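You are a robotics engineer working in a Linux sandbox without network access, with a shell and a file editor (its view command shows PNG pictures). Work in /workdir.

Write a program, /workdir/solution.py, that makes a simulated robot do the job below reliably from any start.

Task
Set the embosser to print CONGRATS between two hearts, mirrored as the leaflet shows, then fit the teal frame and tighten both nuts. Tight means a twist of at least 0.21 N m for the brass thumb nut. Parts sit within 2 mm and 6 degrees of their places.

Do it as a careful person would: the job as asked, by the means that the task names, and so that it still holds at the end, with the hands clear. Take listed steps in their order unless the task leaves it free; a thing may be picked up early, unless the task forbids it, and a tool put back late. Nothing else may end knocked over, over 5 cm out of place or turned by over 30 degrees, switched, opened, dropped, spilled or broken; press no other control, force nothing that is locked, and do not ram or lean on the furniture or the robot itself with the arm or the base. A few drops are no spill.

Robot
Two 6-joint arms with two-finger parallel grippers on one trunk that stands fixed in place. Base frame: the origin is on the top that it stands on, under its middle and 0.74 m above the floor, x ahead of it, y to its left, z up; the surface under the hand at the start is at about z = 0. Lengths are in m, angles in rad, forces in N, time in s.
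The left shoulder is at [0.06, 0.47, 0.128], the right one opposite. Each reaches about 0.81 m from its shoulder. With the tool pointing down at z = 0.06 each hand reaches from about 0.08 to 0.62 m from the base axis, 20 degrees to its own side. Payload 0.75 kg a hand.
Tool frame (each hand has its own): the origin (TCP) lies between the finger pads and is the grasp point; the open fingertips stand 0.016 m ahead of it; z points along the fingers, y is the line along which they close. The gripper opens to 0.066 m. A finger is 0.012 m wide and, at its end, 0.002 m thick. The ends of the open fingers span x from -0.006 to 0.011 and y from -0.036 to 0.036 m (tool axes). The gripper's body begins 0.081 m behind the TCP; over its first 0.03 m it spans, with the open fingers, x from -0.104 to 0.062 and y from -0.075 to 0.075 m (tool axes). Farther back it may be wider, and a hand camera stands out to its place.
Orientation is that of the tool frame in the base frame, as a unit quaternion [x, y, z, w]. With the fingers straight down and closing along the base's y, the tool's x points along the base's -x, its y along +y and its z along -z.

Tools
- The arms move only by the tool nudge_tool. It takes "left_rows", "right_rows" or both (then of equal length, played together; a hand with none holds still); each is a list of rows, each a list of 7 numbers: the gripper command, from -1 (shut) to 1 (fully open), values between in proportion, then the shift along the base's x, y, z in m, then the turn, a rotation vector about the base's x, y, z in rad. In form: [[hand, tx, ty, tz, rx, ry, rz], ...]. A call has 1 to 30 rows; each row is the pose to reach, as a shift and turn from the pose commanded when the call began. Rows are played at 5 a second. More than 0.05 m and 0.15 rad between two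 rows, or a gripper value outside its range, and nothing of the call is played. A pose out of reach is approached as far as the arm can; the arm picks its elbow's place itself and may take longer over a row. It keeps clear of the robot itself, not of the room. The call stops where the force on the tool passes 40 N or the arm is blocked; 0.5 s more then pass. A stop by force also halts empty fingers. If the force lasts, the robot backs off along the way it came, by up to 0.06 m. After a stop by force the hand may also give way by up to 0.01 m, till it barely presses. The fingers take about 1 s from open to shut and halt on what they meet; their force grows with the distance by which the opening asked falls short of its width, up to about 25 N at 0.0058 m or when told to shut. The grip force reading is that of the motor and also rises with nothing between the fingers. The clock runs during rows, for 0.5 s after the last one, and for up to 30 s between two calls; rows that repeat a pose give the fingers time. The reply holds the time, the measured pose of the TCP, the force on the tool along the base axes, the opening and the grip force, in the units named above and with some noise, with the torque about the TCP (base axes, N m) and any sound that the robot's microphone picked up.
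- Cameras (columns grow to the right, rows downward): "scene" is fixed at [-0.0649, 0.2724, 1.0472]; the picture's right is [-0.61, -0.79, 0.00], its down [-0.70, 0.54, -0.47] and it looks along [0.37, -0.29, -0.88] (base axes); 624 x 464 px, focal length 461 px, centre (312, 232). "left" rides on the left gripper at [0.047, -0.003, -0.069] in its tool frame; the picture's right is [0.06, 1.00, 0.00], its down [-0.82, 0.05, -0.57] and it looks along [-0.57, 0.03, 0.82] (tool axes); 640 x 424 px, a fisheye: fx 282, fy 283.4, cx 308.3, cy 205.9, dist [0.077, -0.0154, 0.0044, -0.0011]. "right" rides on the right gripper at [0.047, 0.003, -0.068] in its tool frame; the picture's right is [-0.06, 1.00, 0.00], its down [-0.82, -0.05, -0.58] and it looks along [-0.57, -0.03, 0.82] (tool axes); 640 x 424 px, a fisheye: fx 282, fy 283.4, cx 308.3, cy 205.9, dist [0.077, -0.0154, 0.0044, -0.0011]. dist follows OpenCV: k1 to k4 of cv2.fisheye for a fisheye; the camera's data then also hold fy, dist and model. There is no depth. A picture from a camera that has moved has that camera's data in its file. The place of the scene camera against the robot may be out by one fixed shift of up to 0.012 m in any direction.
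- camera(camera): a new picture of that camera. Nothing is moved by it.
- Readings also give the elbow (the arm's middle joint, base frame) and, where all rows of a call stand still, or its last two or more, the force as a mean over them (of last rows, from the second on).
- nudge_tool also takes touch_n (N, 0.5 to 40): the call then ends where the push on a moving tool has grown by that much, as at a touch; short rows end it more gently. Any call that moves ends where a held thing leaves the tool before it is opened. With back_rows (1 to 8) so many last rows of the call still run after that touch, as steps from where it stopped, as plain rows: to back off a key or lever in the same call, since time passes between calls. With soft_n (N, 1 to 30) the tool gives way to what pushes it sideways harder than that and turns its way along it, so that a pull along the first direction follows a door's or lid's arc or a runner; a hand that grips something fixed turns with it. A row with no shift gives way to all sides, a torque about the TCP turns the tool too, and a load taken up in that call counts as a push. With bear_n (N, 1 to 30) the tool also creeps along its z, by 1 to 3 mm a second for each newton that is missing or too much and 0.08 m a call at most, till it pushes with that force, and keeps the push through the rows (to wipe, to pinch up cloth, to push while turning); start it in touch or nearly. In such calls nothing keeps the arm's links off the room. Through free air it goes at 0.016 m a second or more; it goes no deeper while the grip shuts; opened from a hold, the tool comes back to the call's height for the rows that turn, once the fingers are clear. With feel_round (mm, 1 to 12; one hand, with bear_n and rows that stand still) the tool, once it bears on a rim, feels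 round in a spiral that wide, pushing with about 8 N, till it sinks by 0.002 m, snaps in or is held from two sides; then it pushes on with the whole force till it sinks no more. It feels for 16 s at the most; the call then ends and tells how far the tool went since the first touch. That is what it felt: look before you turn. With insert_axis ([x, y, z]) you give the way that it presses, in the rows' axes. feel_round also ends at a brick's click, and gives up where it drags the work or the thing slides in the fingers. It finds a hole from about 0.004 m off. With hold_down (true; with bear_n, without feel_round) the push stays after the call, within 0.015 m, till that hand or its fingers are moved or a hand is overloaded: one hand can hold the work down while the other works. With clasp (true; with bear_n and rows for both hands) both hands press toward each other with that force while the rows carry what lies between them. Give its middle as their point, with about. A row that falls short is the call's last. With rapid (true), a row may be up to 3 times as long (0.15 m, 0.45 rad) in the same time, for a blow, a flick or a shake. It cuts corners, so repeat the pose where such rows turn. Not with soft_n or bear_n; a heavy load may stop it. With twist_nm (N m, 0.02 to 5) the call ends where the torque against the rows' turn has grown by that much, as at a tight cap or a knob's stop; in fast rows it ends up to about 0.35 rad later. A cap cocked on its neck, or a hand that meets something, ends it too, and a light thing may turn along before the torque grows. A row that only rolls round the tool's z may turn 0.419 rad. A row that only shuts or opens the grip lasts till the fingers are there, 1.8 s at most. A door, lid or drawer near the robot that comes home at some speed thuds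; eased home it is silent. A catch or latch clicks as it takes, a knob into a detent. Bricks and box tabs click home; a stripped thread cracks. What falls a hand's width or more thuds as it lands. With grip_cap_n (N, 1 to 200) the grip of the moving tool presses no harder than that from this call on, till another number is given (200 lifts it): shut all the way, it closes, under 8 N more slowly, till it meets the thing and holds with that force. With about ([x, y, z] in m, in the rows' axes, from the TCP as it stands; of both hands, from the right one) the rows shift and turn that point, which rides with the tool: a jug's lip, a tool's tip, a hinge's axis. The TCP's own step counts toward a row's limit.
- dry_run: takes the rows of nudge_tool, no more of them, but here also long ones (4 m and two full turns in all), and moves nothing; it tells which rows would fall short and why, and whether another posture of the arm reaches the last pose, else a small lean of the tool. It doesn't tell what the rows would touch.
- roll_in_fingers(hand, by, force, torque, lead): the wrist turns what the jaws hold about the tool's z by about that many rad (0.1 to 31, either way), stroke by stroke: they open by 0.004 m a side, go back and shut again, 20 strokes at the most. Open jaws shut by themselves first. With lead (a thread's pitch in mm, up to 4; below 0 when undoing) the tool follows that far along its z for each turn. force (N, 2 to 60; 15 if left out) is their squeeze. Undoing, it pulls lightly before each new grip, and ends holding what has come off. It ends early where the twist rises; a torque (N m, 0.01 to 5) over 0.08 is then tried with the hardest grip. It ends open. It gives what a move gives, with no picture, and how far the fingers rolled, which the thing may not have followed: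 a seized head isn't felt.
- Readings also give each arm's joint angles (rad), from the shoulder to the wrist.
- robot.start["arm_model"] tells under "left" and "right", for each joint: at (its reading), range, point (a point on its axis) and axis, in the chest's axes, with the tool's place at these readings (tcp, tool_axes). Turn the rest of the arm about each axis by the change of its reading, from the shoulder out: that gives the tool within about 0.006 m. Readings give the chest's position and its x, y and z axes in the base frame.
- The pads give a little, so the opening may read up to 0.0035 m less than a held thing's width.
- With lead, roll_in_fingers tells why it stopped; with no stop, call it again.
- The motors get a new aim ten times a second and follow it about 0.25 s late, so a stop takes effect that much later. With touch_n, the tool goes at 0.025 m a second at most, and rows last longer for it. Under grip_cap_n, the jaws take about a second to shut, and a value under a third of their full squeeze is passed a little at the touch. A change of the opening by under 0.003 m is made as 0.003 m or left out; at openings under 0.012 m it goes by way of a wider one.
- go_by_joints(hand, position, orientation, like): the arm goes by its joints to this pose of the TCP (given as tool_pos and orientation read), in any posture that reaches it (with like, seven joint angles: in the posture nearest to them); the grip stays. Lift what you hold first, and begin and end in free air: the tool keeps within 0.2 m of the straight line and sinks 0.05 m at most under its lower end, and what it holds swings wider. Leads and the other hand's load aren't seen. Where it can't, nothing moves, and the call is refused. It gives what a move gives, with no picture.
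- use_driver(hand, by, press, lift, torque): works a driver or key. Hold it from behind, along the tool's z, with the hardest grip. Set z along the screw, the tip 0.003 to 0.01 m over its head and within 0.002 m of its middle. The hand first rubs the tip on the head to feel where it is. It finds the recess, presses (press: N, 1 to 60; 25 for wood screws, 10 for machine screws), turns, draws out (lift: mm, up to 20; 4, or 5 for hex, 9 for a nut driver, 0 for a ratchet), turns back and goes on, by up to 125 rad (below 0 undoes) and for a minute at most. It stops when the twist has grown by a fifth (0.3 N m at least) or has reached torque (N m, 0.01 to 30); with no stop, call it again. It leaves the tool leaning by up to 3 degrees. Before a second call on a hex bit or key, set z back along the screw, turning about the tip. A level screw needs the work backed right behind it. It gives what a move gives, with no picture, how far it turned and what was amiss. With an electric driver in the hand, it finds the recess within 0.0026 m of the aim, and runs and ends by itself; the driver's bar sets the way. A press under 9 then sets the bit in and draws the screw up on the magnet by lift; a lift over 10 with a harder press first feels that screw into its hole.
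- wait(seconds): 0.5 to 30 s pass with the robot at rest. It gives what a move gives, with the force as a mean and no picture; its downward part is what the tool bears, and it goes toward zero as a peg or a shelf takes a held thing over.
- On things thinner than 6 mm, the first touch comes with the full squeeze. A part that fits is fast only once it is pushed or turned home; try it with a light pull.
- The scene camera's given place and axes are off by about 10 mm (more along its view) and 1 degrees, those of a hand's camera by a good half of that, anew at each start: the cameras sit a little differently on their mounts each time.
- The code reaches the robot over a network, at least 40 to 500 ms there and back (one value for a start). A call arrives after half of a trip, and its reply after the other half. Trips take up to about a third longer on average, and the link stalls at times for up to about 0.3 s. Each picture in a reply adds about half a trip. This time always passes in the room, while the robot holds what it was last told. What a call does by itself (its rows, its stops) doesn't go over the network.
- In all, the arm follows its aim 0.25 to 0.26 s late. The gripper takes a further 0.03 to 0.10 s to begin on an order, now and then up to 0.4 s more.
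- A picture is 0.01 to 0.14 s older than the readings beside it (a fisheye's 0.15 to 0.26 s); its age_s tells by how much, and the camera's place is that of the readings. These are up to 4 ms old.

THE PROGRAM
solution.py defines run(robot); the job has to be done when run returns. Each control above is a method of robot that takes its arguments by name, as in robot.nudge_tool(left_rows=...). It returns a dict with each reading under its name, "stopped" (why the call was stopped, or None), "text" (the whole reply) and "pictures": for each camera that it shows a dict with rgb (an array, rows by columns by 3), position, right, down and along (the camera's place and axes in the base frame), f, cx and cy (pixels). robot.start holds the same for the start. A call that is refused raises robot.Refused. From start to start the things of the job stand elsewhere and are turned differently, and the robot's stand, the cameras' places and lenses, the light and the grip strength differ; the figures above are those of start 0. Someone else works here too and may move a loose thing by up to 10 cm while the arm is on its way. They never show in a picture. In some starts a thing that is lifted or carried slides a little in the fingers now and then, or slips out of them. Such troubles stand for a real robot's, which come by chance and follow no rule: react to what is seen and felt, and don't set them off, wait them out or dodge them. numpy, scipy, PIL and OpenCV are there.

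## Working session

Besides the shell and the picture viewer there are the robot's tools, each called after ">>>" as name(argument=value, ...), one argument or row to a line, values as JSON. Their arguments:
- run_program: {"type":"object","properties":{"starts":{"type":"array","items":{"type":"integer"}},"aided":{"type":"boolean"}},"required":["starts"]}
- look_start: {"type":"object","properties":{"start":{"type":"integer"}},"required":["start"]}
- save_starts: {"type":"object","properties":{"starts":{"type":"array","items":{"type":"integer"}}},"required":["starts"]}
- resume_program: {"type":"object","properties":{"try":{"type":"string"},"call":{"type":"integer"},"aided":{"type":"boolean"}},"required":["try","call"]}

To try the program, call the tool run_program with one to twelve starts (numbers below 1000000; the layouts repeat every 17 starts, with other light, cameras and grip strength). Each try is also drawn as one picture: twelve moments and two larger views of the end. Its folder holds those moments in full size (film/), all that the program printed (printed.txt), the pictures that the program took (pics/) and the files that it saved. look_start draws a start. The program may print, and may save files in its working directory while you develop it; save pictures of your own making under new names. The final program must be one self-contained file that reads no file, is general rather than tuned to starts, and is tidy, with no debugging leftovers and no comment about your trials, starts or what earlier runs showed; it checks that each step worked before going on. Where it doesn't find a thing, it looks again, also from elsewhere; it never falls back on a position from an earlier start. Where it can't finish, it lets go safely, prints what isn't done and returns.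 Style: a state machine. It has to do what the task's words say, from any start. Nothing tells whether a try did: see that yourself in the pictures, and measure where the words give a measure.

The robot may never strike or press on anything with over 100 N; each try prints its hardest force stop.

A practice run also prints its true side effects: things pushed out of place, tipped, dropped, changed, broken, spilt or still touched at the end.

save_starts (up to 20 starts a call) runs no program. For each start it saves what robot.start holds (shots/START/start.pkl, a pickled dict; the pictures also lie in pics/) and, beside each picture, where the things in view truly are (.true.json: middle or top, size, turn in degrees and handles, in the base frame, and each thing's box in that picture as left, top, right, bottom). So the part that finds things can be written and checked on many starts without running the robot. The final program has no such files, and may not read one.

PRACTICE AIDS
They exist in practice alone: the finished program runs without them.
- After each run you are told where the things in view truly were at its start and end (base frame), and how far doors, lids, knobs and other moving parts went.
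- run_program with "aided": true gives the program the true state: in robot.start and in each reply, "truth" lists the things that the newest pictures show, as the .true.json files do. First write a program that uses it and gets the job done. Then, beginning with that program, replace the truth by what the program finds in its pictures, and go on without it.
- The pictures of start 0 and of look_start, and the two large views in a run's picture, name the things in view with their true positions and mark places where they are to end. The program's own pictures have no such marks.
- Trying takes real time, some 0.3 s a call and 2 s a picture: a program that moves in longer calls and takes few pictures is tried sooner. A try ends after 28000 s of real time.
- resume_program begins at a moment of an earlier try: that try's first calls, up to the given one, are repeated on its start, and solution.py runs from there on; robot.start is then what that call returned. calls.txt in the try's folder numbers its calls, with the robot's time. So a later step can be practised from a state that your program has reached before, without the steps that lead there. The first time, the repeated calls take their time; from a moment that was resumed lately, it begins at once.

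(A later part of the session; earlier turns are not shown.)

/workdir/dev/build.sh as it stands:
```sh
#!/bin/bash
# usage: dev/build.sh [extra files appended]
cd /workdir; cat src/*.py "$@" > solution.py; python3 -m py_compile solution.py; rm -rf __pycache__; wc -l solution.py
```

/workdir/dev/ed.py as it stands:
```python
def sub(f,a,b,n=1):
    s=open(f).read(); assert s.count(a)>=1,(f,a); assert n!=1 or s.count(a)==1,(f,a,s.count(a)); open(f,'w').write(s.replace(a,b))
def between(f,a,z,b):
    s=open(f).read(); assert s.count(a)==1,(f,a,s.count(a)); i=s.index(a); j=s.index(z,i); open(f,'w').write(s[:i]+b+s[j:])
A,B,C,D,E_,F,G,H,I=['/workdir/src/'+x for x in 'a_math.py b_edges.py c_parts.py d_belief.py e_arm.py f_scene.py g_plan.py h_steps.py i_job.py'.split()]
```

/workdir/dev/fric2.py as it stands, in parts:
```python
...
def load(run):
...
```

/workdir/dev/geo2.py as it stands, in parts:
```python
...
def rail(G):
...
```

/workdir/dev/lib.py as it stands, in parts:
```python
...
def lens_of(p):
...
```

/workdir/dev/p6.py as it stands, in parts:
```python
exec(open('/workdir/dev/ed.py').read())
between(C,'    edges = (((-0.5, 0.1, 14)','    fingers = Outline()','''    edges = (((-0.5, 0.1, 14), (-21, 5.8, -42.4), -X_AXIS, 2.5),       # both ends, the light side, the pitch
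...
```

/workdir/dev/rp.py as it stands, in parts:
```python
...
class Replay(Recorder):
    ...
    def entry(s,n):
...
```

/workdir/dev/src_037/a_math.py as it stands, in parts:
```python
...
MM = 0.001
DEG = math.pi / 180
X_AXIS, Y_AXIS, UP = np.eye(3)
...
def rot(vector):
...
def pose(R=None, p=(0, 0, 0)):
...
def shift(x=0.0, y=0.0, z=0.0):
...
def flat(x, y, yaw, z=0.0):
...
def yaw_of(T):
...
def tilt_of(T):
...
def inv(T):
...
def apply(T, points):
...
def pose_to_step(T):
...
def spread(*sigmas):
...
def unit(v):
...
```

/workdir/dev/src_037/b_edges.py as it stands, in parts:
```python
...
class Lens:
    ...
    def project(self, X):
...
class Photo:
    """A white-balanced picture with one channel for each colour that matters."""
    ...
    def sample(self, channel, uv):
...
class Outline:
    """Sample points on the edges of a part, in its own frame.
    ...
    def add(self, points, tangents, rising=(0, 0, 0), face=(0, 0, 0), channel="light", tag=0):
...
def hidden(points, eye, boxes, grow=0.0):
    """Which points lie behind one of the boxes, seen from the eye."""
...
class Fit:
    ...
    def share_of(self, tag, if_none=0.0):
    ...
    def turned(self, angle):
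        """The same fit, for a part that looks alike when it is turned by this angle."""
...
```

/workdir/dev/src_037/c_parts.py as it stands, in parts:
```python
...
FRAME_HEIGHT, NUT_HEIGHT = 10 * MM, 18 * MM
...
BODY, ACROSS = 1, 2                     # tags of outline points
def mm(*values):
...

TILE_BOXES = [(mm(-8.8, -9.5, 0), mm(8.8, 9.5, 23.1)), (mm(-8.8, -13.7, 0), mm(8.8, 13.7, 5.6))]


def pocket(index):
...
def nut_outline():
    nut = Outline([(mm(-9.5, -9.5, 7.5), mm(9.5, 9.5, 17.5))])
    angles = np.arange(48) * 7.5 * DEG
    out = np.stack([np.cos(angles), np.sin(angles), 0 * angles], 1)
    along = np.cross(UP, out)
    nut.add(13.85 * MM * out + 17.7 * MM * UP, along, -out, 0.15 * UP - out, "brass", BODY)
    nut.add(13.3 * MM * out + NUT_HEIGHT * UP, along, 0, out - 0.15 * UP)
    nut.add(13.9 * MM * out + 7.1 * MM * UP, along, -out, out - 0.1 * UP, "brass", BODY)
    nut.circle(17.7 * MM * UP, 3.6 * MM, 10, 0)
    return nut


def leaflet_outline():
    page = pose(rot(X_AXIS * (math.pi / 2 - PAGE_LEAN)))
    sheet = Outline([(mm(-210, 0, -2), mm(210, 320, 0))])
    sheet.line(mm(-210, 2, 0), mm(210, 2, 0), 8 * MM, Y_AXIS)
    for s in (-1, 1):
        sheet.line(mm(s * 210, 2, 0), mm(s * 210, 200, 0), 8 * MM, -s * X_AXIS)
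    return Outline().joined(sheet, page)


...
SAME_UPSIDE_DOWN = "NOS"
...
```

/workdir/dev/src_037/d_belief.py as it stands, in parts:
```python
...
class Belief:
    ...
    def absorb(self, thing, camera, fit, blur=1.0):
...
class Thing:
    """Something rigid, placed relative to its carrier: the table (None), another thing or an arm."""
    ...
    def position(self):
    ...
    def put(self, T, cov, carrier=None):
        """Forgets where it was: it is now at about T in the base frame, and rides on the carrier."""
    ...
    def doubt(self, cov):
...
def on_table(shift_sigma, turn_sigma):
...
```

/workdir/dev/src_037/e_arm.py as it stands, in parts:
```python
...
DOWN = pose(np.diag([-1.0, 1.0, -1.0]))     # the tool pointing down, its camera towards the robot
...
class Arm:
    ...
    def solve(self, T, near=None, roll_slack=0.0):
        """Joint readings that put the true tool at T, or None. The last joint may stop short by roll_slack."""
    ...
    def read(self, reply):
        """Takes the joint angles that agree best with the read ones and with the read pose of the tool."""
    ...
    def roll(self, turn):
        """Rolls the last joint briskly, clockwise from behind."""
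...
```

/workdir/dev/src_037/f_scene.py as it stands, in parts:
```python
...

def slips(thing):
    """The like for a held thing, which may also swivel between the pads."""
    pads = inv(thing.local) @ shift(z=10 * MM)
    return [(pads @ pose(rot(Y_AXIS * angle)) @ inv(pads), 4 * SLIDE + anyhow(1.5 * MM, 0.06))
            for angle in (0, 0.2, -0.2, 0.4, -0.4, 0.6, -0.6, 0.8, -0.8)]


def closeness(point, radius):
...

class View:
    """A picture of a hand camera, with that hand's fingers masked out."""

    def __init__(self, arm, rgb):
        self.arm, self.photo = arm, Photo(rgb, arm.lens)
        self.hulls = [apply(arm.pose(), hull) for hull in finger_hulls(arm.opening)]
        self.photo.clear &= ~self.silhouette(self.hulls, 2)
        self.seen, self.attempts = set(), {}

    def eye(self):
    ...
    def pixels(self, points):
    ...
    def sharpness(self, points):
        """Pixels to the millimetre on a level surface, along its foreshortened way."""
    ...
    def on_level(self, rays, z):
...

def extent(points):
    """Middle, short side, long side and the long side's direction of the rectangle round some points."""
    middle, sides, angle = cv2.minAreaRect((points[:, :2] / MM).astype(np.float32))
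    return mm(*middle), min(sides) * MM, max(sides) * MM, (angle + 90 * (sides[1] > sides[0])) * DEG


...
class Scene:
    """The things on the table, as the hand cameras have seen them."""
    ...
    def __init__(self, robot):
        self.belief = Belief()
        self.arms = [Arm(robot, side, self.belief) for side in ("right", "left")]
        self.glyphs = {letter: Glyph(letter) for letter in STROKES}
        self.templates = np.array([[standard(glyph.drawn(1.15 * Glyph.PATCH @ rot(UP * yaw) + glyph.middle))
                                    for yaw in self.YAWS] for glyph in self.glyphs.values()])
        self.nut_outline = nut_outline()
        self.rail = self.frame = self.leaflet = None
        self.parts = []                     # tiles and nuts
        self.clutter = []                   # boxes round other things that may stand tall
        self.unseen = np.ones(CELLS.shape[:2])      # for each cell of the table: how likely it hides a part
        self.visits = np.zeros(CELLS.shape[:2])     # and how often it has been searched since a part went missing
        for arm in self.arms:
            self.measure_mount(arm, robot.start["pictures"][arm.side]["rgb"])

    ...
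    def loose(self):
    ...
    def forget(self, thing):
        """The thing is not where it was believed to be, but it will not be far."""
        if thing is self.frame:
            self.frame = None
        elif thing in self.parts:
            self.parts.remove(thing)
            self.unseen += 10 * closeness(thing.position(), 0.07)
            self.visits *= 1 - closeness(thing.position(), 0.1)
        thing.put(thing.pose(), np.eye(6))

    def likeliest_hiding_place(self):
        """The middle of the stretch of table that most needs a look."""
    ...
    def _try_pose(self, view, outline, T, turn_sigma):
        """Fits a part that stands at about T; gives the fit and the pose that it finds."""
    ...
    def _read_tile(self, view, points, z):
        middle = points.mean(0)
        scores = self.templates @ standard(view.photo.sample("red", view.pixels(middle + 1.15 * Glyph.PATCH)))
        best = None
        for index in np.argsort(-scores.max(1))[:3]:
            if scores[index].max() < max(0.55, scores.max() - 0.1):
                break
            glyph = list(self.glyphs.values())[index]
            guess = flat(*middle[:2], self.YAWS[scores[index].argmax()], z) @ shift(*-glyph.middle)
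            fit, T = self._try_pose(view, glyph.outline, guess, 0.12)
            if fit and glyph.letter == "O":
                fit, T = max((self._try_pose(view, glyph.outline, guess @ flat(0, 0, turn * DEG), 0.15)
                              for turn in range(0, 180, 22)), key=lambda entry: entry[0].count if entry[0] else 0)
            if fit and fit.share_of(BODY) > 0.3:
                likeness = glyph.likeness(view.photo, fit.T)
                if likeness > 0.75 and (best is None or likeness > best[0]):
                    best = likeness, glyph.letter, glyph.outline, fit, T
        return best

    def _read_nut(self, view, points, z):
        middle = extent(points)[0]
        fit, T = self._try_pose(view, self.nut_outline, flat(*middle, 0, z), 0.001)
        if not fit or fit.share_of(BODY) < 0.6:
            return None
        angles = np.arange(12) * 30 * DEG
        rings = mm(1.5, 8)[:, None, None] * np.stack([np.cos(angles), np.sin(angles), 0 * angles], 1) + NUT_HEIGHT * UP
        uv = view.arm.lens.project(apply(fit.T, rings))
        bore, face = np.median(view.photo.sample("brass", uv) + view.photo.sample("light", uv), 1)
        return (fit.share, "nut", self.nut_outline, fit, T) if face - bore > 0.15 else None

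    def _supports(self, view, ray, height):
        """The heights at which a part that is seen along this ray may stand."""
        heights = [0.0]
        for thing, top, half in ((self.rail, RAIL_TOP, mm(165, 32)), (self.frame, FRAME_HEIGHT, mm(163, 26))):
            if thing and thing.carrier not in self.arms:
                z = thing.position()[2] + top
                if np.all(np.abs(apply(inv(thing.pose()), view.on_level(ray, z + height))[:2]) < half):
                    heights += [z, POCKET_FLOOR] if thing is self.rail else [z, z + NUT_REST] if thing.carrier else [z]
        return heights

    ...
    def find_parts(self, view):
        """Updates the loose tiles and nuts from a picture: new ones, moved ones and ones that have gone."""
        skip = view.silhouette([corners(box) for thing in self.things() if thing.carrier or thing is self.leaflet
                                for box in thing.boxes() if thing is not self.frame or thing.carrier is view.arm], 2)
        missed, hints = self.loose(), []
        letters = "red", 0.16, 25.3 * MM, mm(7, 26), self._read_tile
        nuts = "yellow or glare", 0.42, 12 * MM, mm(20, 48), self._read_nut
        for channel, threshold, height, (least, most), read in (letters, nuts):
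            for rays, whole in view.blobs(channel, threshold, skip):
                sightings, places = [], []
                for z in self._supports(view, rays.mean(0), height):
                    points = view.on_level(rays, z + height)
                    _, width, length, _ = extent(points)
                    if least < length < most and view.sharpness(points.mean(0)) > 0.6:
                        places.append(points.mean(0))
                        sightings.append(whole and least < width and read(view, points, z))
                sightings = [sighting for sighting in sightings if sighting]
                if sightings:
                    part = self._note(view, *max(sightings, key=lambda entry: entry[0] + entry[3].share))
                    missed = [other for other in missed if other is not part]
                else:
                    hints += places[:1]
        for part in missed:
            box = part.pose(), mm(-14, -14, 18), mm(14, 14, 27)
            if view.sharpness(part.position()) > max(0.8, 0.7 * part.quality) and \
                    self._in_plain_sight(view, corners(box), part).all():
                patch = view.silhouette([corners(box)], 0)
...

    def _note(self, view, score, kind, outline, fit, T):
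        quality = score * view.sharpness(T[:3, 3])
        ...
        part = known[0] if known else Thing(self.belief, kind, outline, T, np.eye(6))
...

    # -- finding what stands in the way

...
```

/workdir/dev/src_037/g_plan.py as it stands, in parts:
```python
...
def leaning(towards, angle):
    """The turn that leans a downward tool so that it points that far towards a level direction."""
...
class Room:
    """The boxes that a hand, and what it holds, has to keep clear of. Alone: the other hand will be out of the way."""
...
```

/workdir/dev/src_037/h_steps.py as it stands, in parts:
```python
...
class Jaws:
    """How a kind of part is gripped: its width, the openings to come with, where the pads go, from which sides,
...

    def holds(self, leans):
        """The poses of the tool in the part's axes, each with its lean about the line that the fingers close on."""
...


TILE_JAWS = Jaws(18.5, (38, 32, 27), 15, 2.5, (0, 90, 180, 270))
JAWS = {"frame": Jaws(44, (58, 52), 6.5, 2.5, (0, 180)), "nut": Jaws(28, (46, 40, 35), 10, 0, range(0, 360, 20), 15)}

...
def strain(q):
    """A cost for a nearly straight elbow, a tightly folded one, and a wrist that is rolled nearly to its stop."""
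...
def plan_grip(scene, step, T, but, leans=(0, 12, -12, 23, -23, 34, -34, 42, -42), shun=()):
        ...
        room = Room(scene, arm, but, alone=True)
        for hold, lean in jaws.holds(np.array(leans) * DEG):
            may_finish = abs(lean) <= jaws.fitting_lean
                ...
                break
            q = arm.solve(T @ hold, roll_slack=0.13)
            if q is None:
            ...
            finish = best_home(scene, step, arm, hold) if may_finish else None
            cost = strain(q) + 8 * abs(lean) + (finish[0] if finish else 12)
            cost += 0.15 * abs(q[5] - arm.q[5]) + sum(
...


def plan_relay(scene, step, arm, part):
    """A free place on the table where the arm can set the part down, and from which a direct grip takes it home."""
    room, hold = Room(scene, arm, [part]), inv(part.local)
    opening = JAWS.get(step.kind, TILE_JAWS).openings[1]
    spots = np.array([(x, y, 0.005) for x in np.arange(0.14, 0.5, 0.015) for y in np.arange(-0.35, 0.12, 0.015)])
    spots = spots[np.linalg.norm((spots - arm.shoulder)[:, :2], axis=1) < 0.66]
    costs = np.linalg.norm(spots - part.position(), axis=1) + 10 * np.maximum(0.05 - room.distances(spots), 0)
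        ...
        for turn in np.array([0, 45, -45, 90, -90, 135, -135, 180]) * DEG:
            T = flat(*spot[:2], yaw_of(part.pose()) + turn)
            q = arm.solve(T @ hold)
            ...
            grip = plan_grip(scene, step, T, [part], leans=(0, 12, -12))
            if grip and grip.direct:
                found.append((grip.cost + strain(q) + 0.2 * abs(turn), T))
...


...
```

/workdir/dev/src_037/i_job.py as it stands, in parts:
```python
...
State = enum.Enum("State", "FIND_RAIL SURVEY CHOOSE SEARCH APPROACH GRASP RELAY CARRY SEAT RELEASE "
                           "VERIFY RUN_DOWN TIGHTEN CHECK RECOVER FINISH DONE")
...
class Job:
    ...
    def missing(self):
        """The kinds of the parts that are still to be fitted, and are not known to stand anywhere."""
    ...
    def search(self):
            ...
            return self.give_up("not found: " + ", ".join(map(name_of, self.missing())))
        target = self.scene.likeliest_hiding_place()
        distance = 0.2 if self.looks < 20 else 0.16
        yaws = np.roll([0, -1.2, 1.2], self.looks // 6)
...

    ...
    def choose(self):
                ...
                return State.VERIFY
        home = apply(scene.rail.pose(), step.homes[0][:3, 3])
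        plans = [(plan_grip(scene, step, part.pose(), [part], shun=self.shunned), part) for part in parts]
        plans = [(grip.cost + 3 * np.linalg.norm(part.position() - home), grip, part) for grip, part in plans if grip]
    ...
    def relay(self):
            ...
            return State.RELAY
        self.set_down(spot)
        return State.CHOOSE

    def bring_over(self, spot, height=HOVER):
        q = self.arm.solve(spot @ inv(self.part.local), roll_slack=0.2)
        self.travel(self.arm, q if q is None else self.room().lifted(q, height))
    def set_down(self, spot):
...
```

View /workdir/dev/a.png

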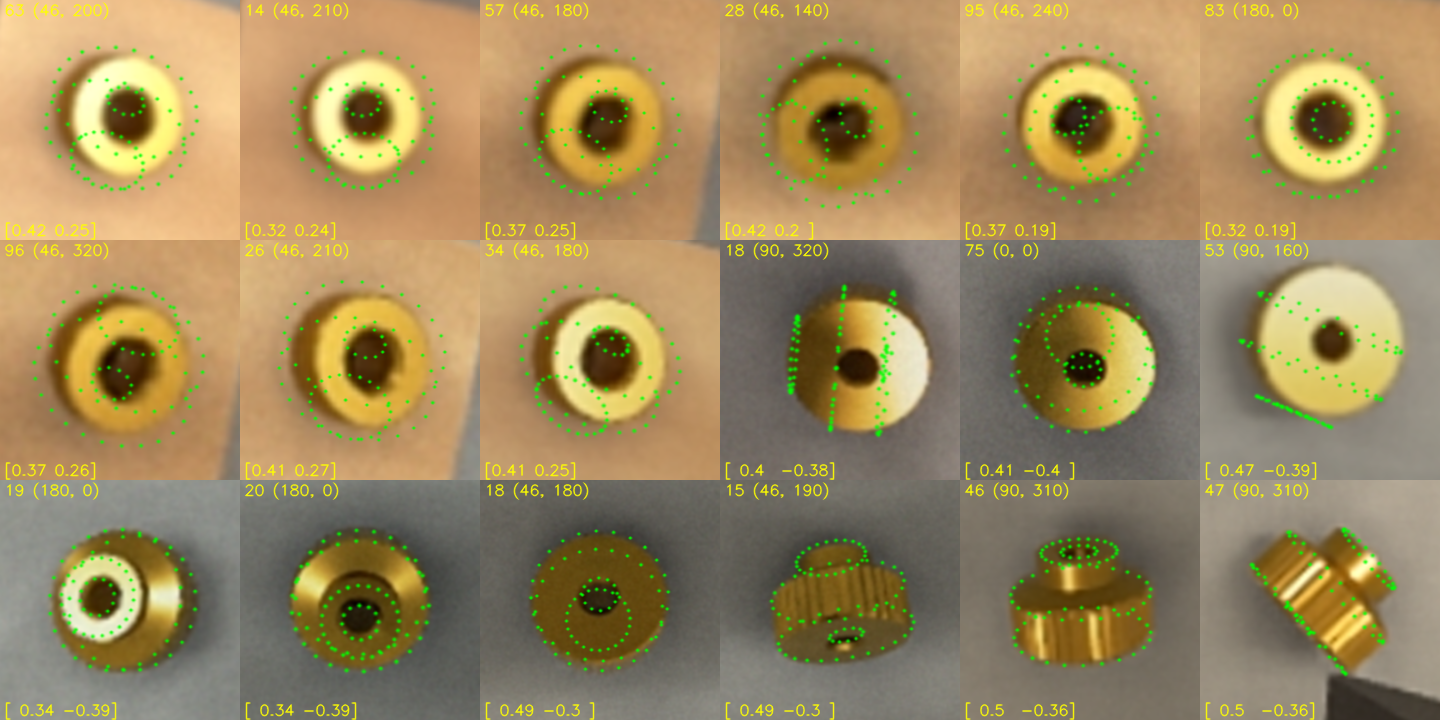

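```bash
cd /workdir; cat > /tmp/e1.py <<'E'
exec(open('/workdir/dev/ed.py').read())
sub(C,'''def leaflet_outline():''','''RING = np.array([rot(UP * angle) @ X_AXIS for angle in np.arange(24) * 15 * DEG])
NUT_RIMS = np.vstack([radius * RING + z * UP for radius, z in mm((13.9, 17.8), (13.9, 8.4), (7.4, 0))])
MIDDLE = 12 * MM * UP                   # of a nut or a tile


def lying(tilt):
    """The pose of a nut that lies on the table with its middle over the origin, tilted by this rotation vector."""
    T = pose(rot(tilt)) @ shift(*-MIDDLE)
    return shift(z=-apply(T, NUT_RIMS)[:, 2].min()) @ T


def is_fallen(T):
    return tilt_of(T) > 20 * DEG


def leaflet_outline():''')
sub(F,'''def extent(points):''','''class Lies:
    """The ways in which a nut may lie: upright, upside down, on its collar's rim, on its knurl, or leaning."""

    def __init__(self):
        tilts = [(0, 0), (180, 0), *itertools.product((46, 90, 68, 112, 135), range(0, 360, 10))]
        self.poses = np.array([flat(0, 0, heading * DEG) @ lying(Y_AXIS * tilt * DEG) for tilt, heading in tilts])
        self.leaning = np.array([tilt in (68, 112, 135) for tilt, _ in tilts])

    def _turned(self, points):
        return np.einsum("hij,nj->hni", self.poses[:, :3, :3], points - MIDDLE)

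    def judge(self, view, points, z):
        """For each way, on a level at z: its pose, by how much its silhouette misses that of the points,
        and how well a bore shows where it should (nan: it is turned away)."""
        eye = view.eye()
        sight = unit(points.mean(0) - eye)
        across = unit(np.cross(sight, X_AXIS))
        axes = np.stack([across, np.cross(sight, across), sight], 1)

        def reaches(cloud):
            local = (cloud - eye) @ axes
            return (local[..., :2] / local[..., 2:] @ RING[:, :2].T).max(-2)

        distance = (z + self.poses[:, 2] @ np.r_[MIDDLE, 1] - eye[2])[:, None] / sight[2]
        middles = eye + distance * sight
        misses = distance * (reaches(points) - reaches(middles[:, None] + self._turned(NUT_RIMS)))
        misses += 0.2 * MM + distance / view.arm.lens.f[0]      # a patch of colour is about a pixel too small
        aside = misses @ RING * 2 / len(RING)
        misses -= aside @ RING.T
        aside = aside @ axes.T
        middles += aside - aside[:, 2:] * sight / sight[2]
        facing = -self.poses[:, :3, 2] @ sight
        rings = np.vstack([2.4 * MM * RING, 4.9 * MM * RING])
        bores = np.where(facing[:, None, None] > 0, self._turned(rings + NUT_HEIGHT * UP), self._turned(rings))
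        uv = view.pixels(middles[:, None] + bores)
        inside, outside = np.hsplit(view.photo.sample("brass", uv) + view.photo.sample("light", uv), 2)
        poses = self.poses.copy()
        poses[:, :3, 3] = middles - poses[:, :3, :3] @ MIDDLE
        return (poses, np.sqrt(misses.var(1) + 0.3 * misses.mean(1) ** 2),
                np.where(np.abs(facing) > 0.45, np.clip((outside - inside) / 0.35, -1, 1).mean(1), np.nan))


def extent(points):''')
E
cp -r src dev/src_039; python3 /tmp/e1.py
cat > dev/t77.py <<'E'
exec(open('/workdir/dev/lib.py').read())
LI=Lies(); TT=np.round([tilt_of(T)/DEG for T in LI.poses])
class O: pass
def mk(d):
    rgb=cv2.imdecode(d['png'],1); L=lens_of({**d['pic'],'rgb':rgb}); v=View.__new__(View); v.photo=Photo(rgb,L); v.arm=O(); v.arm.lens=L; v.arm.camera=O(); v.arm.camera.pose=lambda:d['cam']; v.arm.camera.position=lambda:d['cam'][:3,3]; return v
S=Scene.__new__(Scene); S.parts=[]; S.nut_outline=nut_outline()
if __name__=='__main__':
  for f in sys.argv[1:]:
    for i,d in enumerate(pickle.load(open(f,'rb'))):
        if d['at'][1]>.17 or len(d['zs'])>1: continue
        v=mk(d); pts=v.on_level(d['rays'],.012); P,rms,bore=LI.judge(v,pts,0); up=S._read_nut(v,pts,0)
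        cost=rms/MM+1.0*(1-np.nan_to_num(bore,nan=.65))+.2*LI.leaning; k=1+cost[1:].argmin()
        if rms.min()<.001: print(f[-5],i,d['run'][-3:],'%.1f'%d['sharp'],'edge %.2f'%(up[0] if up else 0),'up c%.2f b%.2f'%(cost[0],bore[0]),'| %d c%.2f r%.2f b%.2f'%(TT[k],cost[k],rms[k]/MM,bore[k]),'d %.2f'%(cost[0]-cost[k]))
E
python3 dev/t77.py dev/nutsA.pkl dev/nutsB.pkl | sort -k16,16g | awk '$16>-0.45 || NR%10==0'
```

```text
B 17 103 0.7 edge 0.96 up c0.31 b1.00 | 90 c1.16 r0.81 bnan d -0.84
B 8 102 0.9 edge 0.97 up c0.36 b1.00 | 68 c1.13 r0.58 bnan d -0.77
B 43 106 0.7 edge 0.99 up c0.35 b1.00 | 46 c1.04 r0.25 b0.21 d -0.69
B 13 103 0.9 edge 0.82 up c0.24 b1.00 | 46 c0.80 r0.22 b0.42 d -0.56
B 92 112 1.0 edge 0.78 up c0.26 b1.00 | 46 c0.74 r0.21 b0.47 d -0.48
B 6 102 1.0 edge 0.81 up c0.29 b1.00 | 46 c0.72 r0.21 b0.49 d -0.43
B 71 110 1.1 edge 0.81 up c0.28 b1.00 | 46 c0.68 r0.29 b0.61 d -0.40
B 2 102 1.0 edge 0.83 up c0.32 b1.00 | 46 c0.70 r0.21 b0.50 d -0.38
B 75 110 2.0 edge 0.91 up c0.68 b1.00 | 46 c1.05 r0.46 b0.41 d -0.37
B 19 103 1.5 edge 1.00 up c0.18 b1.00 | 180 c0.49 r0.49 b1.00 d -0.31
B 54 107 1.0 edge 0.84 up c0.38 b1.00 | 46 c0.68 r0.30 b0.62 d -0.30
B 79 111 1.1 edge 1.00 up c0.31 b1.00 | 180 c0.56 r0.56 b1.00 d -0.25
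B 65 108 1.0 edge 0.84 up c0.34 b1.00 | 180 c0.57 r0.52 b0.95 d -0.23
B 11 103 1.1 edge 1.00 up c0.25 b1.00 | 180 c0.43 r0.43 b1.00 d -0.18
B 22 104 1.1 edge 1.00 up c0.26 b1.00 | 180 c0.44 r0.44 b1.00 d -0.18
B 70 110 1.1 edge 1.00 up c0.28 b1.00 | 180 c0.46 r0.46 b1.00 d -0.18
B 78 111 1.0 edge 1.00 up c0.31 b1.00 | 180 c0.46 r0.43 b0.97 d -0.15
B 93 112 1.0 edge 0.78 up c0.53 b1.00 | 180 c0.62 r0.35 b0.74 d -0.09
B 82 111 1.0 edge 0.71 up c0.95 b0.98 | 46 c1.03 r0.85 b0.82 d -0.08
B 90 111 1.8 edge 0.92 up c1.00 b1.00 | 46 c1.01 r0.57 b0.56 d -0.01
A 20 109 2.0 edge 0.81 up c0.61 b0.97 | 180 c0.48 r0.40 b0.92 d 0.13
B 4 102 1.1 edge 0.73 up c1.44 b0.80 | 46 c1.29 r1.17 b0.88 d 0.15
B 45 106 0.8 edge 0.93 up c1.28 b0.79 | 46 c1.14 r1.12 b0.98 d 0.15
A 10 101 1.1 edge 0.72 up c0.87 b0.41 | 46 c0.53 r0.37 b0.84 d 0.34
A 14 101 1.1 edge 0.75 up c0.94 b0.36 | 46 c0.55 r0.38 b0.83 d 0.39
A 7 101 1.1 edge 0.75 up c0.96 b0.35 | 46 c0.55 r0.29 b0.74 d 0.40
B 3 102 0.7 edge 0.91 up c1.70 b0.53 | 46 c1.30 r1.29 b0.99 d 0.40
A 0 101 1.2 edge 0.00 up c0.91 b0.39 | 46 c0.50 r0.27 b0.78 d 0.41
A 19 109 1.3 edge 0.82 up c0.74 b0.74 | 180 c0.30 r0.30 b1.00 d 0.44
A 1 101 1.1 edge 0.76 up c0.86 b0.42 | 46 c0.40 r0.37 b0.97 d 0.46
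A 4 101 0.9 edge 0.72 up c0.78 b0.61 | 46 c0.29 r0.19 b0.90 d 0.49
A 18 101 2.0 edge 0.68 up c1.05 b0.26 | 46 c0.39 r0.36 b0.98 d 0.66
A 17 101 0.8 edge 0.72 up c0.96 b0.56 | 46 c0.25 r0.18 b0.93 d 0.72
B 18 103 1.9 edge 0.86 up c1.67 b0.79 | 90 c0.90 r0.55 bnan d 0.78
A 3 101 1.4 edge 0.00 up c1.10 b0.26 | 46 c0.22 r0.17 b0.95 d 0.88
A 16 101 1.4 edge 0.00 up c1.10 b0.21 | 46 c0.15 r0.15 b1.00 d 0.94
A 9 101 1.4 edge 0.00 up c1.16 b0.20 | 46 c0.21 r0.21 b1.00 d 0.95
A 6 101 1.4 edge 0.00 up c1.11 b0.24 | 46 c0.15 r0.14 b0.99 d 0.96
A 2 101 2.1 edge 0.00 up c1.14 b0.17 | 46 c0.14 r0.14 b1.00 d 1.00
A 12 101 1.4 edge 0.00 up c1.19 b0.17 | 46 c0.17 r0.17 b1.00 d 1.02
A 5 101 2.1 edge 0.00 up c1.19 b0.08 | 46 c0.13 r0.13 b1.00 d 1.06
B 53 107 1.0 edge 0.82 up c2.48 b0.45 | 90 c1.11 r0.76 bnan d 1.36
A 46 113 1.3 edge 0.00 up c2.18 b-0.20 | 90 c0.63 r0.28 bnan d 1.55
A 47 113 1.4 edge 0.00 up c2.38 b0.28 | 90 c0.72 r0.37 bnan d 1.66
A 15 101 2.1 edge 0.00 up c2.36 b-0.04 | 46 c0.63 r0.28 bnan d 1.73
A 11 101 2.1 edge 0.00 up c2.15 b-0.27 | 46 c0.37 r0.29 b0.92 d 1.78
A 45 t62 1.6 edge 0.00 up c2.10 b-0.30 | 46 c0.28 r0.25 b0.97 d 1.81
A 8 101 2.1 edge 0.00 up c2.12 b-0.20 | 46 c0.29 r0.20 b0.91 d 1.82
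A 48 113 1.3 edge 0.00 up c2.84 b-0.19 | 90 c0.76 r0.41 bnan d 2.09
```

```bash
cd /workdir; cat > dev/t78.py <<'E'
exec(open('/workdir/dev/t77.py').read().split("if __name__")[0])
FACE=np.vstack([r*MM*RING for r in (5.6,7.4,9.2,11)]); x,y=FACE[:,:2].T/.01
Bq=np.stack([x*0+1,x,y,x*x,x*y,y*y],1); Nq=np.eye(len(FACE))-Bq@np.linalg.pinv(Bq)
out=[]
for f in sys.argv[1:]:
    for i,d in enumerate(pickle.load(open(f,'rb'))):
        if d['at'][1]>.17: continue
        z=d['zs'][-1] if '109' in d['run'] and d['n']>330 else 0
        v=mk(d); pts=v.on_level(d['rays'],.012+z); P,rms,bore=LI.judge(v,pts,z); up=S._read_nut(v,pts,z)
        if not up: continue
        uv=v.pixels(apply(up[4],FACE+NUT_HEIGHT*UP)); val=v.photo.sample('light',uv[None])[0]
        uv=v.pixels(apply(P[0],FACE+NUT_HEIGHT*UP)); val2=v.photo.sample('light',uv[None])[0]
        ang=math.degrees(math.acos(unit(v.eye()-pts.mean(0))[2]))
        out.append((np.std(Nq@val2),f[-5],i,d['run'][-3:],'sharp %.1f ang %.0f edge %.2f'%(d['sharp'],ang,up[0]),'rough %.3f %.3f'%(np.std(Nq@val),np.std(Nq@val2)),'rms %.2f %.2f bore %.2f %.2f'%(*rms[:2]/MM,*bore[:2])))
out.sort()
for o in out[:-24:8]+out[-24:]: print(*o[1:])
E
python3 dev/t78.py dev/nutsA.pkl dev/nutsB.pkl
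```

```text
B 36 105 sharp 0.9 ang 25 edge 0.83 rough 0.006 0.006 rms 0.26 0.41 bore 1.00 0.30
B 50 106 sharp 0.8 ang 34 edge 1.00 rough 0.008 0.008 rms 0.18 0.34 bore 1.00 -0.20
B 43 106 sharp 0.7 ang 39 edge 0.99 rough 0.009 0.009 rms 0.35 0.47 bore 1.00 -0.23
B 19 103 sharp 1.5 ang 6 edge 1.00 rough 0.010 0.010 rms 0.18 0.49 bore 1.00 1.00
B 67 108 sharp 2.1 ang 21 edge 0.95 rough 0.013 0.011 rms 0.51 0.69 bore 1.00 0.30
B 30 104 sharp 0.7 ang 37 edge 0.99 rough 0.012 0.013 rms 0.25 0.35 bore 1.00 -0.23
B 20 103 sharp 1.9 ang 22 edge 0.94 rough 0.015 0.016 rms 0.45 0.46 bore 1.00 0.16
B 17 103 sharp 0.7 ang 38 edge 0.96 rough 0.016 0.018 rms 0.31 0.24 bore 1.00 -0.21
A 34 t62 sharp 2.1 ang 21 edge 0.92 rough 0.022 0.020 rms 0.28 0.56 bore 1.00 0.28
A 44 t62 sharp 2.1 ang 22 edge 0.87 rough 0.023 0.022 rms 0.30 0.60 bore 1.00 0.21
A 40 t62 sharp 2.1 ang 21 edge 0.93 rough 0.027 0.026 rms 0.30 0.61 bore 1.00 0.31
B 93 112 sharp 1.0 ang 13 edge 0.78 rough 0.028 0.027 rms 0.53 0.35 bore 1.00 0.74
B 82 111 sharp 1.0 ang 19 edge 0.71 rough 0.051 0.036 rms 0.94 0.75 bore 0.98 0.29
A 7 101 sharp 1.1 ang 31 edge 0.75 rough 0.051 0.047 rms 0.31 0.32 bore 0.35 -0.15
A 17 101 sharp 0.8 ang 42 edge 0.72 rough 0.054 0.047 rms 0.53 0.47 bore 0.56 -0.04
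A 4 101 sharp 0.9 ang 38 edge 0.72 rough 0.055 0.048 rms 0.39 0.43 bore 0.61 -0.10
A 10 101 sharp 1.1 ang 29 edge 0.72 rough 0.061 0.057 rms 0.27 0.27 bore 0.41 -0.16
B 31 104 sharp 1.9 ang 22 edge 0.88 rough 0.062 0.060 rms 0.27 0.46 bore 1.00 0.04
A 1 101 sharp 1.1 ang 30 edge 0.76 rough 0.065 0.060 rms 0.28 0.30 bore 0.42 -0.13
B 75 110 sharp 2.0 ang 24 edge 0.91 rough 0.066 0.067 rms 0.68 0.73 bore 1.00 0.07
A 14 101 sharp 1.1 ang 29 edge 0.75 rough 0.074 0.068 rms 0.30 0.30 bore 0.36 -0.15
B 90 111 sharp 1.8 ang 23 edge 0.92 rough 0.073 0.070 rms 1.00 0.91 bore 1.00 0.08
A 18 101 sharp 2.0 ang 27 edge 0.68 rough 0.084 0.082 rms 0.31 0.71 bore 0.26 -0.17
B 18 103 sharp 1.9 ang 22 edge 0.86 rough 0.077 0.117 rms 1.47 1.33 bore 0.79 -0.12
B 4 102 sharp 1.1 ang 17 edge 0.73 rough 0.025 0.121 rms 1.24 1.04 bore 0.80 0.04
A 20 109 sharp 2.0 ang 18 edge 0.81 rough 0.153 0.155 rms 0.58 0.40 bore 0.97 0.92
B 45 106 sharp 0.8 ang 32 edge 0.93 rough 0.014 0.176 rms 1.07 0.95 bore 0.79 -0.41
B 3 102 sharp 0.7 ang 35 edge 0.91 rough 0.018 0.187 rms 1.23 1.10 bore 0.53 -0.46
B 53 107 sharp 1.0 ang 19 edge 0.82 rough 0.005 0.206 rms 1.92 1.82 bore 0.45 0.28
A 23 109 sharp 1.5 ang 8 edge 0.76 rough 0.210 0.214 rms 0.34 0.28 bore 0.22 0.26
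A 21 109 sharp 1.5 ang 7 edge 0.78 rough 0.212 0.220 rms 0.35 0.26 bore 0.18 0.25
A 19 109 sharp 1.3 ang 21 edge 0.82 rough 0.292 0.272 rms 0.48 0.30 bore 0.74 1.00
```

```bash
cd /workdir; cat > dev/t78.py <<'E'
exec(open('/workdir/dev/t77.py').read().split("if __name__")[0])
FACE=np.vstack([r*MM*RING for r in (2.4,5.3,10)])
out=[]
for f in sys.argv[1:]:
    for i,d in enumerate(pickle.load(open(f,'rb'))):
        if d['at'][1]>.17: continue
        z=d['zs'][-1] if '109' in d['run'] and d['n']>330 else 0
        v=mk(d); pts=v.on_level(d['rays'],.012+z); P,rms,bore=LI.judge(v,pts,z); up=S._read_nut(v,pts,z)
        if not up or rms[:2].min()>.0007: continue
        r=[]
        for ch in (['light'],['light','brass']):
            uv=v.pixels(apply(P[0],FACE+NUT_HEIGHT*UP)); a,b,c=sum(v.photo.sample(x,uv[None])[0] for x in ch).reshape(3,24); dd=c-b
            r+=[np.abs(dd+np.roll(dd,12)).mean()/2, np.clip((b-a)/.3,-1,1).mean()]
        out.append((r[0],f[-5],i,d['run'][-3:],'sharp %.1f edge %.2f'%(d['sharp'],up[0]),np.array(r),'rms %.2f %.2f bore %.2f %.2f'%(*rms[:2]/MM,*bore[:2])))
out.sort()
for o in out[:-16:10]+out[-16:]: print(*o[1:])
E
python3 dev/t78.py dev/nutsA.pkl dev/nutsB.pkl
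```

```text
A 37 t62 sharp 2.1 edge 0.92 [0.009 1.    0.014 1.   ] rms 0.27 0.59 bore 1.00 0.31
A 43 t62 sharp 2.0 edge 0.88 [0.014 1.    0.028 1.   ] rms 0.22 0.58 bore 1.00 0.08
B 22 104 sharp 1.1 edge 1.00 [0.019 1.    0.049 1.   ] rms 0.26 0.44 bore 1.00 1.00
B 49 106 sharp 1.0 edge 0.84 [0.027 1.    0.072 1.   ] rms 0.24 0.39 bore 1.00 0.67
B 20 103 sharp 1.9 edge 0.94 [0.034 0.995 0.069 1.   ] rms 0.45 0.46 bore 1.00 0.16
B 54 107 sharp 1.0 edge 0.84 [0.039 1.    0.12  1.   ] rms 0.38 0.54 bore 1.00 0.78
B 60 108 sharp 0.9 edge 0.89 [0.046 1.    0.114 1.   ] rms 0.30 0.38 bore 1.00 0.17
B 91 112 sharp 0.7 edge 0.95 [0.05  1.    0.077 1.   ] rms 0.28 0.31 bore 1.00 -0.25
B 7 102 sharp 0.7 edge 0.99 [0.05  1.    0.083 1.   ] rms 0.34 0.36 bore 1.00 -0.25
A 4 101 sharp 0.9 edge 0.72 [0.052 0.481 0.142 0.69 ] rms 0.39 0.43 bore 0.61 -0.10
A 7 101 sharp 1.1 edge 0.75 [0.054 0.2   0.116 0.421] rms 0.31 0.32 bore 0.35 -0.15
B 17 103 sharp 0.7 edge 0.96 [0.059 1.    0.083 1.   ] rms 0.31 0.24 bore 1.00 -0.21
B 66 108 sharp 0.7 edge 0.97 [0.06  1.    0.095 1.   ] rms 0.21 0.27 bore 1.00 -0.23
B 93 112 sharp 1.0 edge 0.78 [0.062 1.    0.177 1.   ] rms 0.53 0.35 bore 1.00 0.74
B 88 111 sharp 0.6 edge 0.97 [0.062 1.    0.082 1.   ] rms 0.22 0.35 bore 1.00 -0.26
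A 10 101 sharp 1.1 edge 0.72 [0.071 0.263 0.141 0.479] rms 0.27 0.27 bore 0.41 -0.16
A 1 101 sharp 1.1 edge 0.76 [0.087 0.33  0.148 0.47 ] rms 0.28 0.30 bore 0.42 -0.13
A 14 101 sharp 1.1 edge 0.75 [0.092 0.203 0.16  0.444] rms 0.30 0.30 bore 0.36 -0.15
A 18 101 sharp 2.0 edge 0.68 [0.114 0.193 0.195 0.31 ] rms 0.31 0.71 bore 0.26 -0.17
A 23 109 sharp 1.5 edge 0.76 [0.224 0.209 0.304 0.243] rms 0.34 0.28 bore 0.22 0.26
A 21 109 sharp 1.5 edge 0.78 [0.228 0.156 0.306 0.219] rms 0.35 0.26 bore 0.18 0.25
A 20 109 sharp 2.0 edge 0.81 [0.307 0.933 0.478 0.99 ] rms 0.58 0.40 bore 0.97 0.92
A 19 109 sharp 1.3 edge 0.82 [0.476 0.684 0.393 0.767] rms 0.48 0.30 bore 0.74 1.00
```

```bash
cd /workdir; cat > /tmp/e2.py <<'E'
exec(open('/workdir/dev/ed.py').read())
between(F,'class Lies:','def extent(points):','''class Lies:
    """The ways in which a nut may lie: upright, upside down, on its collar's rim, on its knurl, or leaning."""

    def __init__(self):
        ways = [(0, 0), (180, 0), *itertools.product((46, 90, 68, 112, 135), range(0, 360, 10))]
        self.poses = np.array([flat(0, 0, heading * DEG) @ lying(Y_AXIS * tilt * DEG) for tilt, heading in ways])
        self.leaning = np.array([tilt in (68, 112, 135) for tilt, _ in ways])

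    def _about_middle(self, points):
        return np.einsum("hij,nj->hni", self.poses[:, :3, :3], points - MIDDLE)

    def _silhouettes(self, view, points, z):
        """For each way: where the nut's middle would be, and by how much its silhouette would miss the points'."""
        eye = view.eye()
        sight = unit(points.mean(0) - eye)
        across = unit(np.cross(sight, X_AXIS))
        axes = np.stack([across, np.cross(sight, across), sight], 1)

        def reaches(cloud):
            local = (cloud - eye) @ axes
            return (local[..., :2] / local[..., 2:] @ RING[:, :2].T).max(-2)

        distances = (z + self.poses[:, 2] @ np.r_[MIDDLE, 1] - eye[2])[:, None] / sight[2]
        middles = eye + distances * sight
        misses = distances * (reaches(points) - reaches(middles[:, None] + self._about_middle(NUT_RIMS)))
        misses += 0.2 * MM + distances / view.arm.lens.f[0]     # a patch of colour is about a pixel too small
        aside = misses @ RING * 2 / len(RING)
        misses -= aside @ RING.T
        aside = aside @ axes.T
        return middles + aside - aside[:, 2:] * sight / sight[2], np.sqrt(misses.var(1) + 0.3 * misses.mean(1) ** 2)

    def fallen(self, view, points, z, bore_shows):
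        """How well, and at what pose, a fallen nut on a level at z explains a patch of brass; None if no better
        than an upright one. The end that faces the camera should show its bore, and the top end is flat."""
        middles, misses = self._silhouettes(view, points, z)
        facing = self.poses[:, :3, 2] @ unit(view.eye() - points.mean(0))
        rings = np.vstack([radius * RING for radius in mm(2.4, 5.3, 10)])
        ends = np.where(facing[:, None, None] > 0, *map(self._about_middle, (rings + NUT_HEIGHT * UP, rings)))
        bore, inner, outer = np.hsplit(view.photo.sample("light", view.pixels(middles[:, None] + ends)), 3)
        uneven = np.abs(np.mean(np.hsplit(outer - inner, 2), 0)).mean(1)
        flaws = 1 - np.clip((inner - bore) / 0.3, -1, 1).mean(1) + 3 * (facing > 0) * np.maximum(uneven - 0.08, 0)
        costs = misses / MM + 0.2 * self.leaning + np.where(np.abs(facing) > 0.45, flaws, 1 if bore_shows else 0.35)
        best = costs.argmin()
        if costs[best] > min(0.95, costs[0] - 0.25):
            return None
        R = self.poses[best, :3, :3]
        return 1 - costs[best] / 2, pose(R, middles[best] - R @ MIDDLE)


''')
sub(F,'''        self.nut_outline = nut_outline()
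''','''        self.nut_outline, self.lies = nut_outline(), Lies()
        self.nut_lost = False               # from then on a nut may have fallen over
''')
sub(F,'''            self.parts.remove(thing)
''','''            self.parts.remove(thing)
            self.nut_lost |= thing.kind == "nut"
''')
sub(F,'''                    best = likeness, glyph.letter, glyph.outline, fit, T
''','''                    best = Sighting(likeness, fit.share, glyph.letter, glyph.outline, fit, T)
''')
sub(F,'''(best is None or likeness > best[0])''','''(best is None or likeness > best.score)''')
between(F,'    def _read_nut(','    def _supports(','''    def _read_upright_nut(self, view, points, z):
        middle, width, _, _ = extent(points)
        fit, T = self._try_pose(view, self.nut_outline, flat(*middle, 0, z), 0.001)
        if width < 20 * MM or not fit or fit.share_of(BODY) < 0.6:
            return None
        uv = view.arm.lens.project(apply(fit.T, mm(1.5, 8)[:, None, None] * RING + NUT_HEIGHT * UP))
        bore, face = np.median(view.photo.sample("brass", uv) + view.photo.sample("light", uv), 1)
        return Sighting(fit.share, fit.share, "nut", self.nut_outline, fit, T) if face - bore > 0.15 else None

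    def _read_nut(self, view, points, z):
        upright = self._read_upright_nut(view, points, z)
        if self.nut_lost and not hidden(points[:1], 100 * UP, self.clutter, 0.02)[0]:
            if fallen := self.lies.fallen(view, points, z, upright is not None):
                score, T = fallen
                return Sighting(score, 1.0, "nut", Outline().boxed_like(self.nut_outline), None, T)
        return upright

''')
sub(F,'Outline().boxed_like(self.nut_outline)','Outline(NUT_BOXES)')
sub(C,'''    nut = Outline([(mm(-9.5, -9.5, 7.5), mm(9.5, 9.5, 17.5))])''','''    nut = Outline(NUT_BOXES)''')
sub(C,'''mm(8.8, 13.7, 5.6))]
''','''mm(8.8, 13.7, 5.6))]
NUT_BOXES = [(mm(-9.5, -9.5, 7.5), mm(9.5, 9.5, 17.5))]
''')
sub(F,'''def slips(thing):''','''def slips(thing):''')
sub(F,'''class View:
''','''# how well a patch of colour matches a part, and the share of its outline that shows; a fallen nut has no fit
Sighting = collections.namedtuple("Sighting", "score share kind outline fit pose")


class View:
''')
sub(F,'12 * MM, mm(20, 48), self._read_nut','12 * MM, mm(16, 48), self._read_nut')
sub(F,'''self._note(view, *max(sightings, key=lambda entry: entry[0] + entry[3].share))''','''self._note(view, max(sightings, key=lambda sighting: sighting.score + sighting.share))''')
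between(F,'    def _note(','    # -- finding what stands','''    def _note(self, view, sighting):
        """Adds a part, or brings one up to date. A poor sighting does not overrule a good one."""
        score, share, kind, outline, fit, T = sighting
        quality = score * min(share / 0.8, 1) ** 2 * view.sharpness(T[:3, 3])
        known = [part for part in self.loose() if np.linalg.norm(apply(part.pose() - T, MIDDLE)[:2]) < 0.014]
        part = known[0] if known else Thing(self.belief, kind, outline, T, np.eye(6))
        if not known:
            self.parts.append(part)
        period = 1e-3 if kind == "nut" else math.pi if kind in SAME_UPSIDE_DOWN else 2 * math.pi
        turn = round(yaw_of(inv(T) @ part.pose()) / period) * period
        T = T @ flat(0, 0, turn)
        step = pose_to_step(inv(part.pose()) @ T)
        same = known and part.kind == kind and np.linalg.norm(step[3:]) < 0.25
        if same and fit and np.linalg.norm(step[:3]) < 2 * MM + 2 * MM / min(quality, part.quality):
            part.doubt(on_table(0.3 * MM, 0.02))
        elif quality > min(0.85 * part.quality, 1.2) or same:
            z = T[2, 3] if T[2, 3] > 5 * MM else 0.0
            part.put(flat(*T[:2, 3], yaw_of(T), z) if fit else T, on_table(0.01, 0.2) + spread(0, 0, z / 10, 0, 0, 0))
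            part.quality = 0.0
        else:
            return part
        view.seen.add(part)
        part.kind, part.outline, part.quality = kind, outline, max(part.quality, quality)
        if fit:
            self.belief.absorb(part, view.arm.camera, fit.turned(turn))
        return part

    def doubt_readings(self, parts):
        """One of these parts may have been taken for what it is not."""
        for part in parts:
            part.quality = min(part.quality, 0.5)
            self.unseen += 3 * closeness(part.position(), 0.025)

''')
# grips
between(H,'    def holds(self, leans):','TILE_JAWS =','''    def hold(self, turn, height, lean):
        """The pose of the tool with the pads at this height, leaning about the line that the fingers close on."""
        return flat(0, 0, turn, height) @ pose(rot(Y_AXIS * lean)) @ shift(self.offset, 0, 12 * MM) @ DOWN

    def holds(self, leans):
        """The poses of the tool in the axes of a part that stands, each with a cost and whether it may fit the part."""
        for lean, turn in itertools.product(np.array(leans) * DEG, self.turns):
            yield self.hold(turn, self.height + abs(lean) * 6 * MM, lean), 8 * abs(lean), abs(lean) <= self.fitting_lean

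    def righting_holds(self, T):
        """The like for a nut that has fallen over: the holds in which it can be laid down more nearly upright."""
        tilt, heading = tilt_of(T), math.atan2(T[1, 2], T[0, 2])
        middle = inv(T) @ shift(*apply(T, 10.5 * MM * UP))
        for lean in np.array([12, 0, 23, -12, 34, -23]) * DEG:
            for turn in self.turns if tilt > 170 * DEG else (0, math.pi):
                hold = middle @ self.hold(heading + turn, 0, lean)
                left = tilt_of(laying(hold))
                if left < tilt - 20 * DEG and laying(hold) is not None:
                    yield hold, 3 * abs(lean) + 5 * left, False


def laying(hold):
    """The most upright pose in which a nut that is held so can be let go on the table, with the hand clear of it.
    From 12 degrees off, the nut falls into its rest by itself."""
    poses = [lying(hold[:3, 1] * tilt * DEG) for tilt in (0, 12, -12, 46, -46, 90, -90, 102, -102, 180)]
    return next((T for T in poses if (T @ hold)[2, 2] < 0 and -0.72 < (T @ hold)[2, 0] < 0.68), poses[-1])


''')
sub(H,''' and laying(hold) is not None:''',':')
sub(H,'Jaws(28, (46, 40, 35), 10, 0,','Jaws(28, (46, 40, 35), 7, 4,')
between(H,'        for hold, lean in jaws.holds(','            q = arm.solve(T @ hold, roll','''        for hold, effort, may_finish in jaws.righting_holds(T) if is_fallen(T) else jaws.holds(leans):
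            if best and best.cost < effort + (0 if may_finish else 12):
                continue
''')
sub(H,'cost = strain(q) + 8 * abs(lean) + (finish','cost = strain(q) + effort + (finish')
sub(H,'''    """A free place on the table where the arm can set the part down, and from which a direct grip takes it home."""
    room, hold = Room(scene, arm, [part]), inv(part.local)
''','''    """A free place on the table where the arm can set the part down, and from which a direct grip takes it home
    (a fallen nut: from which it can be righted further)."""
    room, hold = Room(scene, arm, [part]), inv(part.local)
    rest = laying(hold) if part.kind == "nut" else np.eye(4)
''')
sub(H,'''T = flat(*spot[:2], yaw_of(part.pose()) + turn)''','''T = flat(*spot[:2], yaw_of(part.pose() @ inv(rest)) + turn) @ rest''')
sub(H,'''            if grip and grip.direct:''','''            if grip and (grip.direct or is_fallen(T)):''')
sub(I,'''        self.set_down(spot)
        return State.CHOOSE
''','''        self.set_down(spot)
        if is_fallen(self.origin):
            self.scene.forget(part)
        return State.CHOOSE
''')
sub(I,'''        home = apply(scene.rail.pose(), step.homes[0][:3, 3])
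''','''        parts = [part for part in parts if part.kind == "nut" and is_fallen(part.pose())] or parts
        home = apply(scene.rail.pose(), step.homes[0][:3, 3])
''')
sub(I,'''        target = self.scene.likeliest_hiding_place()
''','''        if self.looks % 15 == 8 and self.missing() != ["nut"]:
            self.scene.doubt_readings([part for part in self.scene.loose() if part.kind != "nut"])
        target = self.scene.likeliest_hiding_place()
''')
E
python3 /tmp/e2.py; dev/build.sh; python3 -c "import solution"; awk 'length>120{print FILENAME": "FNR}' src/*.py
cat > dev/t77.py <<'E'
exec(open('/workdir/dev/lib.py').read())
class O: pass
def mk(d):
    rgb=cv2.imdecode(d['png'],1); L=lens_of({**d['pic'],'rgb':rgb}); v=View.__new__(View); v.photo=Photo(rgb,L); v.arm=O(); v.arm.lens=L; v.arm.camera=O(); v.arm.camera.pose=lambda:d['cam']; v.arm.camera.position=lambda:d['cam'][:3,3]; return v
S=Scene.__new__(Scene); S.parts=[]; S.nut_outline=nut_outline(); S.lies=Lies(); S.nut_lost=True; S.clutter=[]
if __name__=='__main__':
  for f in sys.argv[1:]:
    o=[]
    for i,d in enumerate(pickle.load(open(f,'rb'))):
        if d['at'][1]>.17: continue
        v=mk(d); ss=[S._read_nut(v,v.on_level(d['rays'],.012+z),z) for z in d['zs']]; ss=[s for s in ss if s]
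        s=max(ss,key=lambda s:s.score+s.share,default=None)
        o.append(f"{i}:"+('-' if not s else 'U' if s.fit else '%d(%.2f,z%d)'%(round(tilt_of(s.pose)/DEG),s.score,apply(s.pose,MIDDLE)[2]*1e3)))
    print(' '.join(o))
E
python3 dev/t77.py dev/nutsA.pkl dev/nutsB.pkl
```

```text
2260 solution.py
0:- 1:46(0.76,z13) 2:46(0.91,z13) 3:46(0.85,z13) 4:46(0.69,z13) 5:46(0.92,z13) 6:46(0.89,z13) 7:46(0.61,z13) 8:46(0.81,z13) 9:46(0.88,z13) 10:U 11:46(0.78,z13) 12:46(0.91,z13) 13:U 14:46(0.62,z13) 15:46(0.68,z13) 16:46(0.91,z13) 17:46(0.78,z13) 18:46(0.76,z13) 19:180(0.85,z5) 20:180(0.77,z5) 21:U 22:46(0.77,z44) 23:U 24:U 25:135(0.61,z44) 34:U 35:U 36:- 37:U 38:U 39:- 40:U 41:U 42:U 43:U 44:U 45:46(0.84,z13) 46:90(0.69,z13) 47:90(0.64,z13) 48:90(0.62,z13)
0:U 1:U 2:U 3:U 4:U 6:U 7:U 8:U 9:- 10:U 11:U 12:- 13:U 16:U 17:U 18:90(0.55,z13) 19:U 20:U 21:U 22:U 23:U 24:U 27:U 30:U 31:U 32:U 33:U 36:U 38:- 39:U 40:U 41:- 42:- 43:U 44:U 45:U 46:U 49:U 50:U 51:- 52:U 53:- 54:U 55:- 58:U 59:U 60:U 61:U 62:U 65:U 66:U 67:U 68:- 69:U 70:U 71:U 74:U 75:U 76:U 77:U 78:U 79:U 81:- 82:U 85:- 86:U 88:U 89:U 90:U 91:U 92:U 93:U 94:- 97:U 98:U 99:U
```

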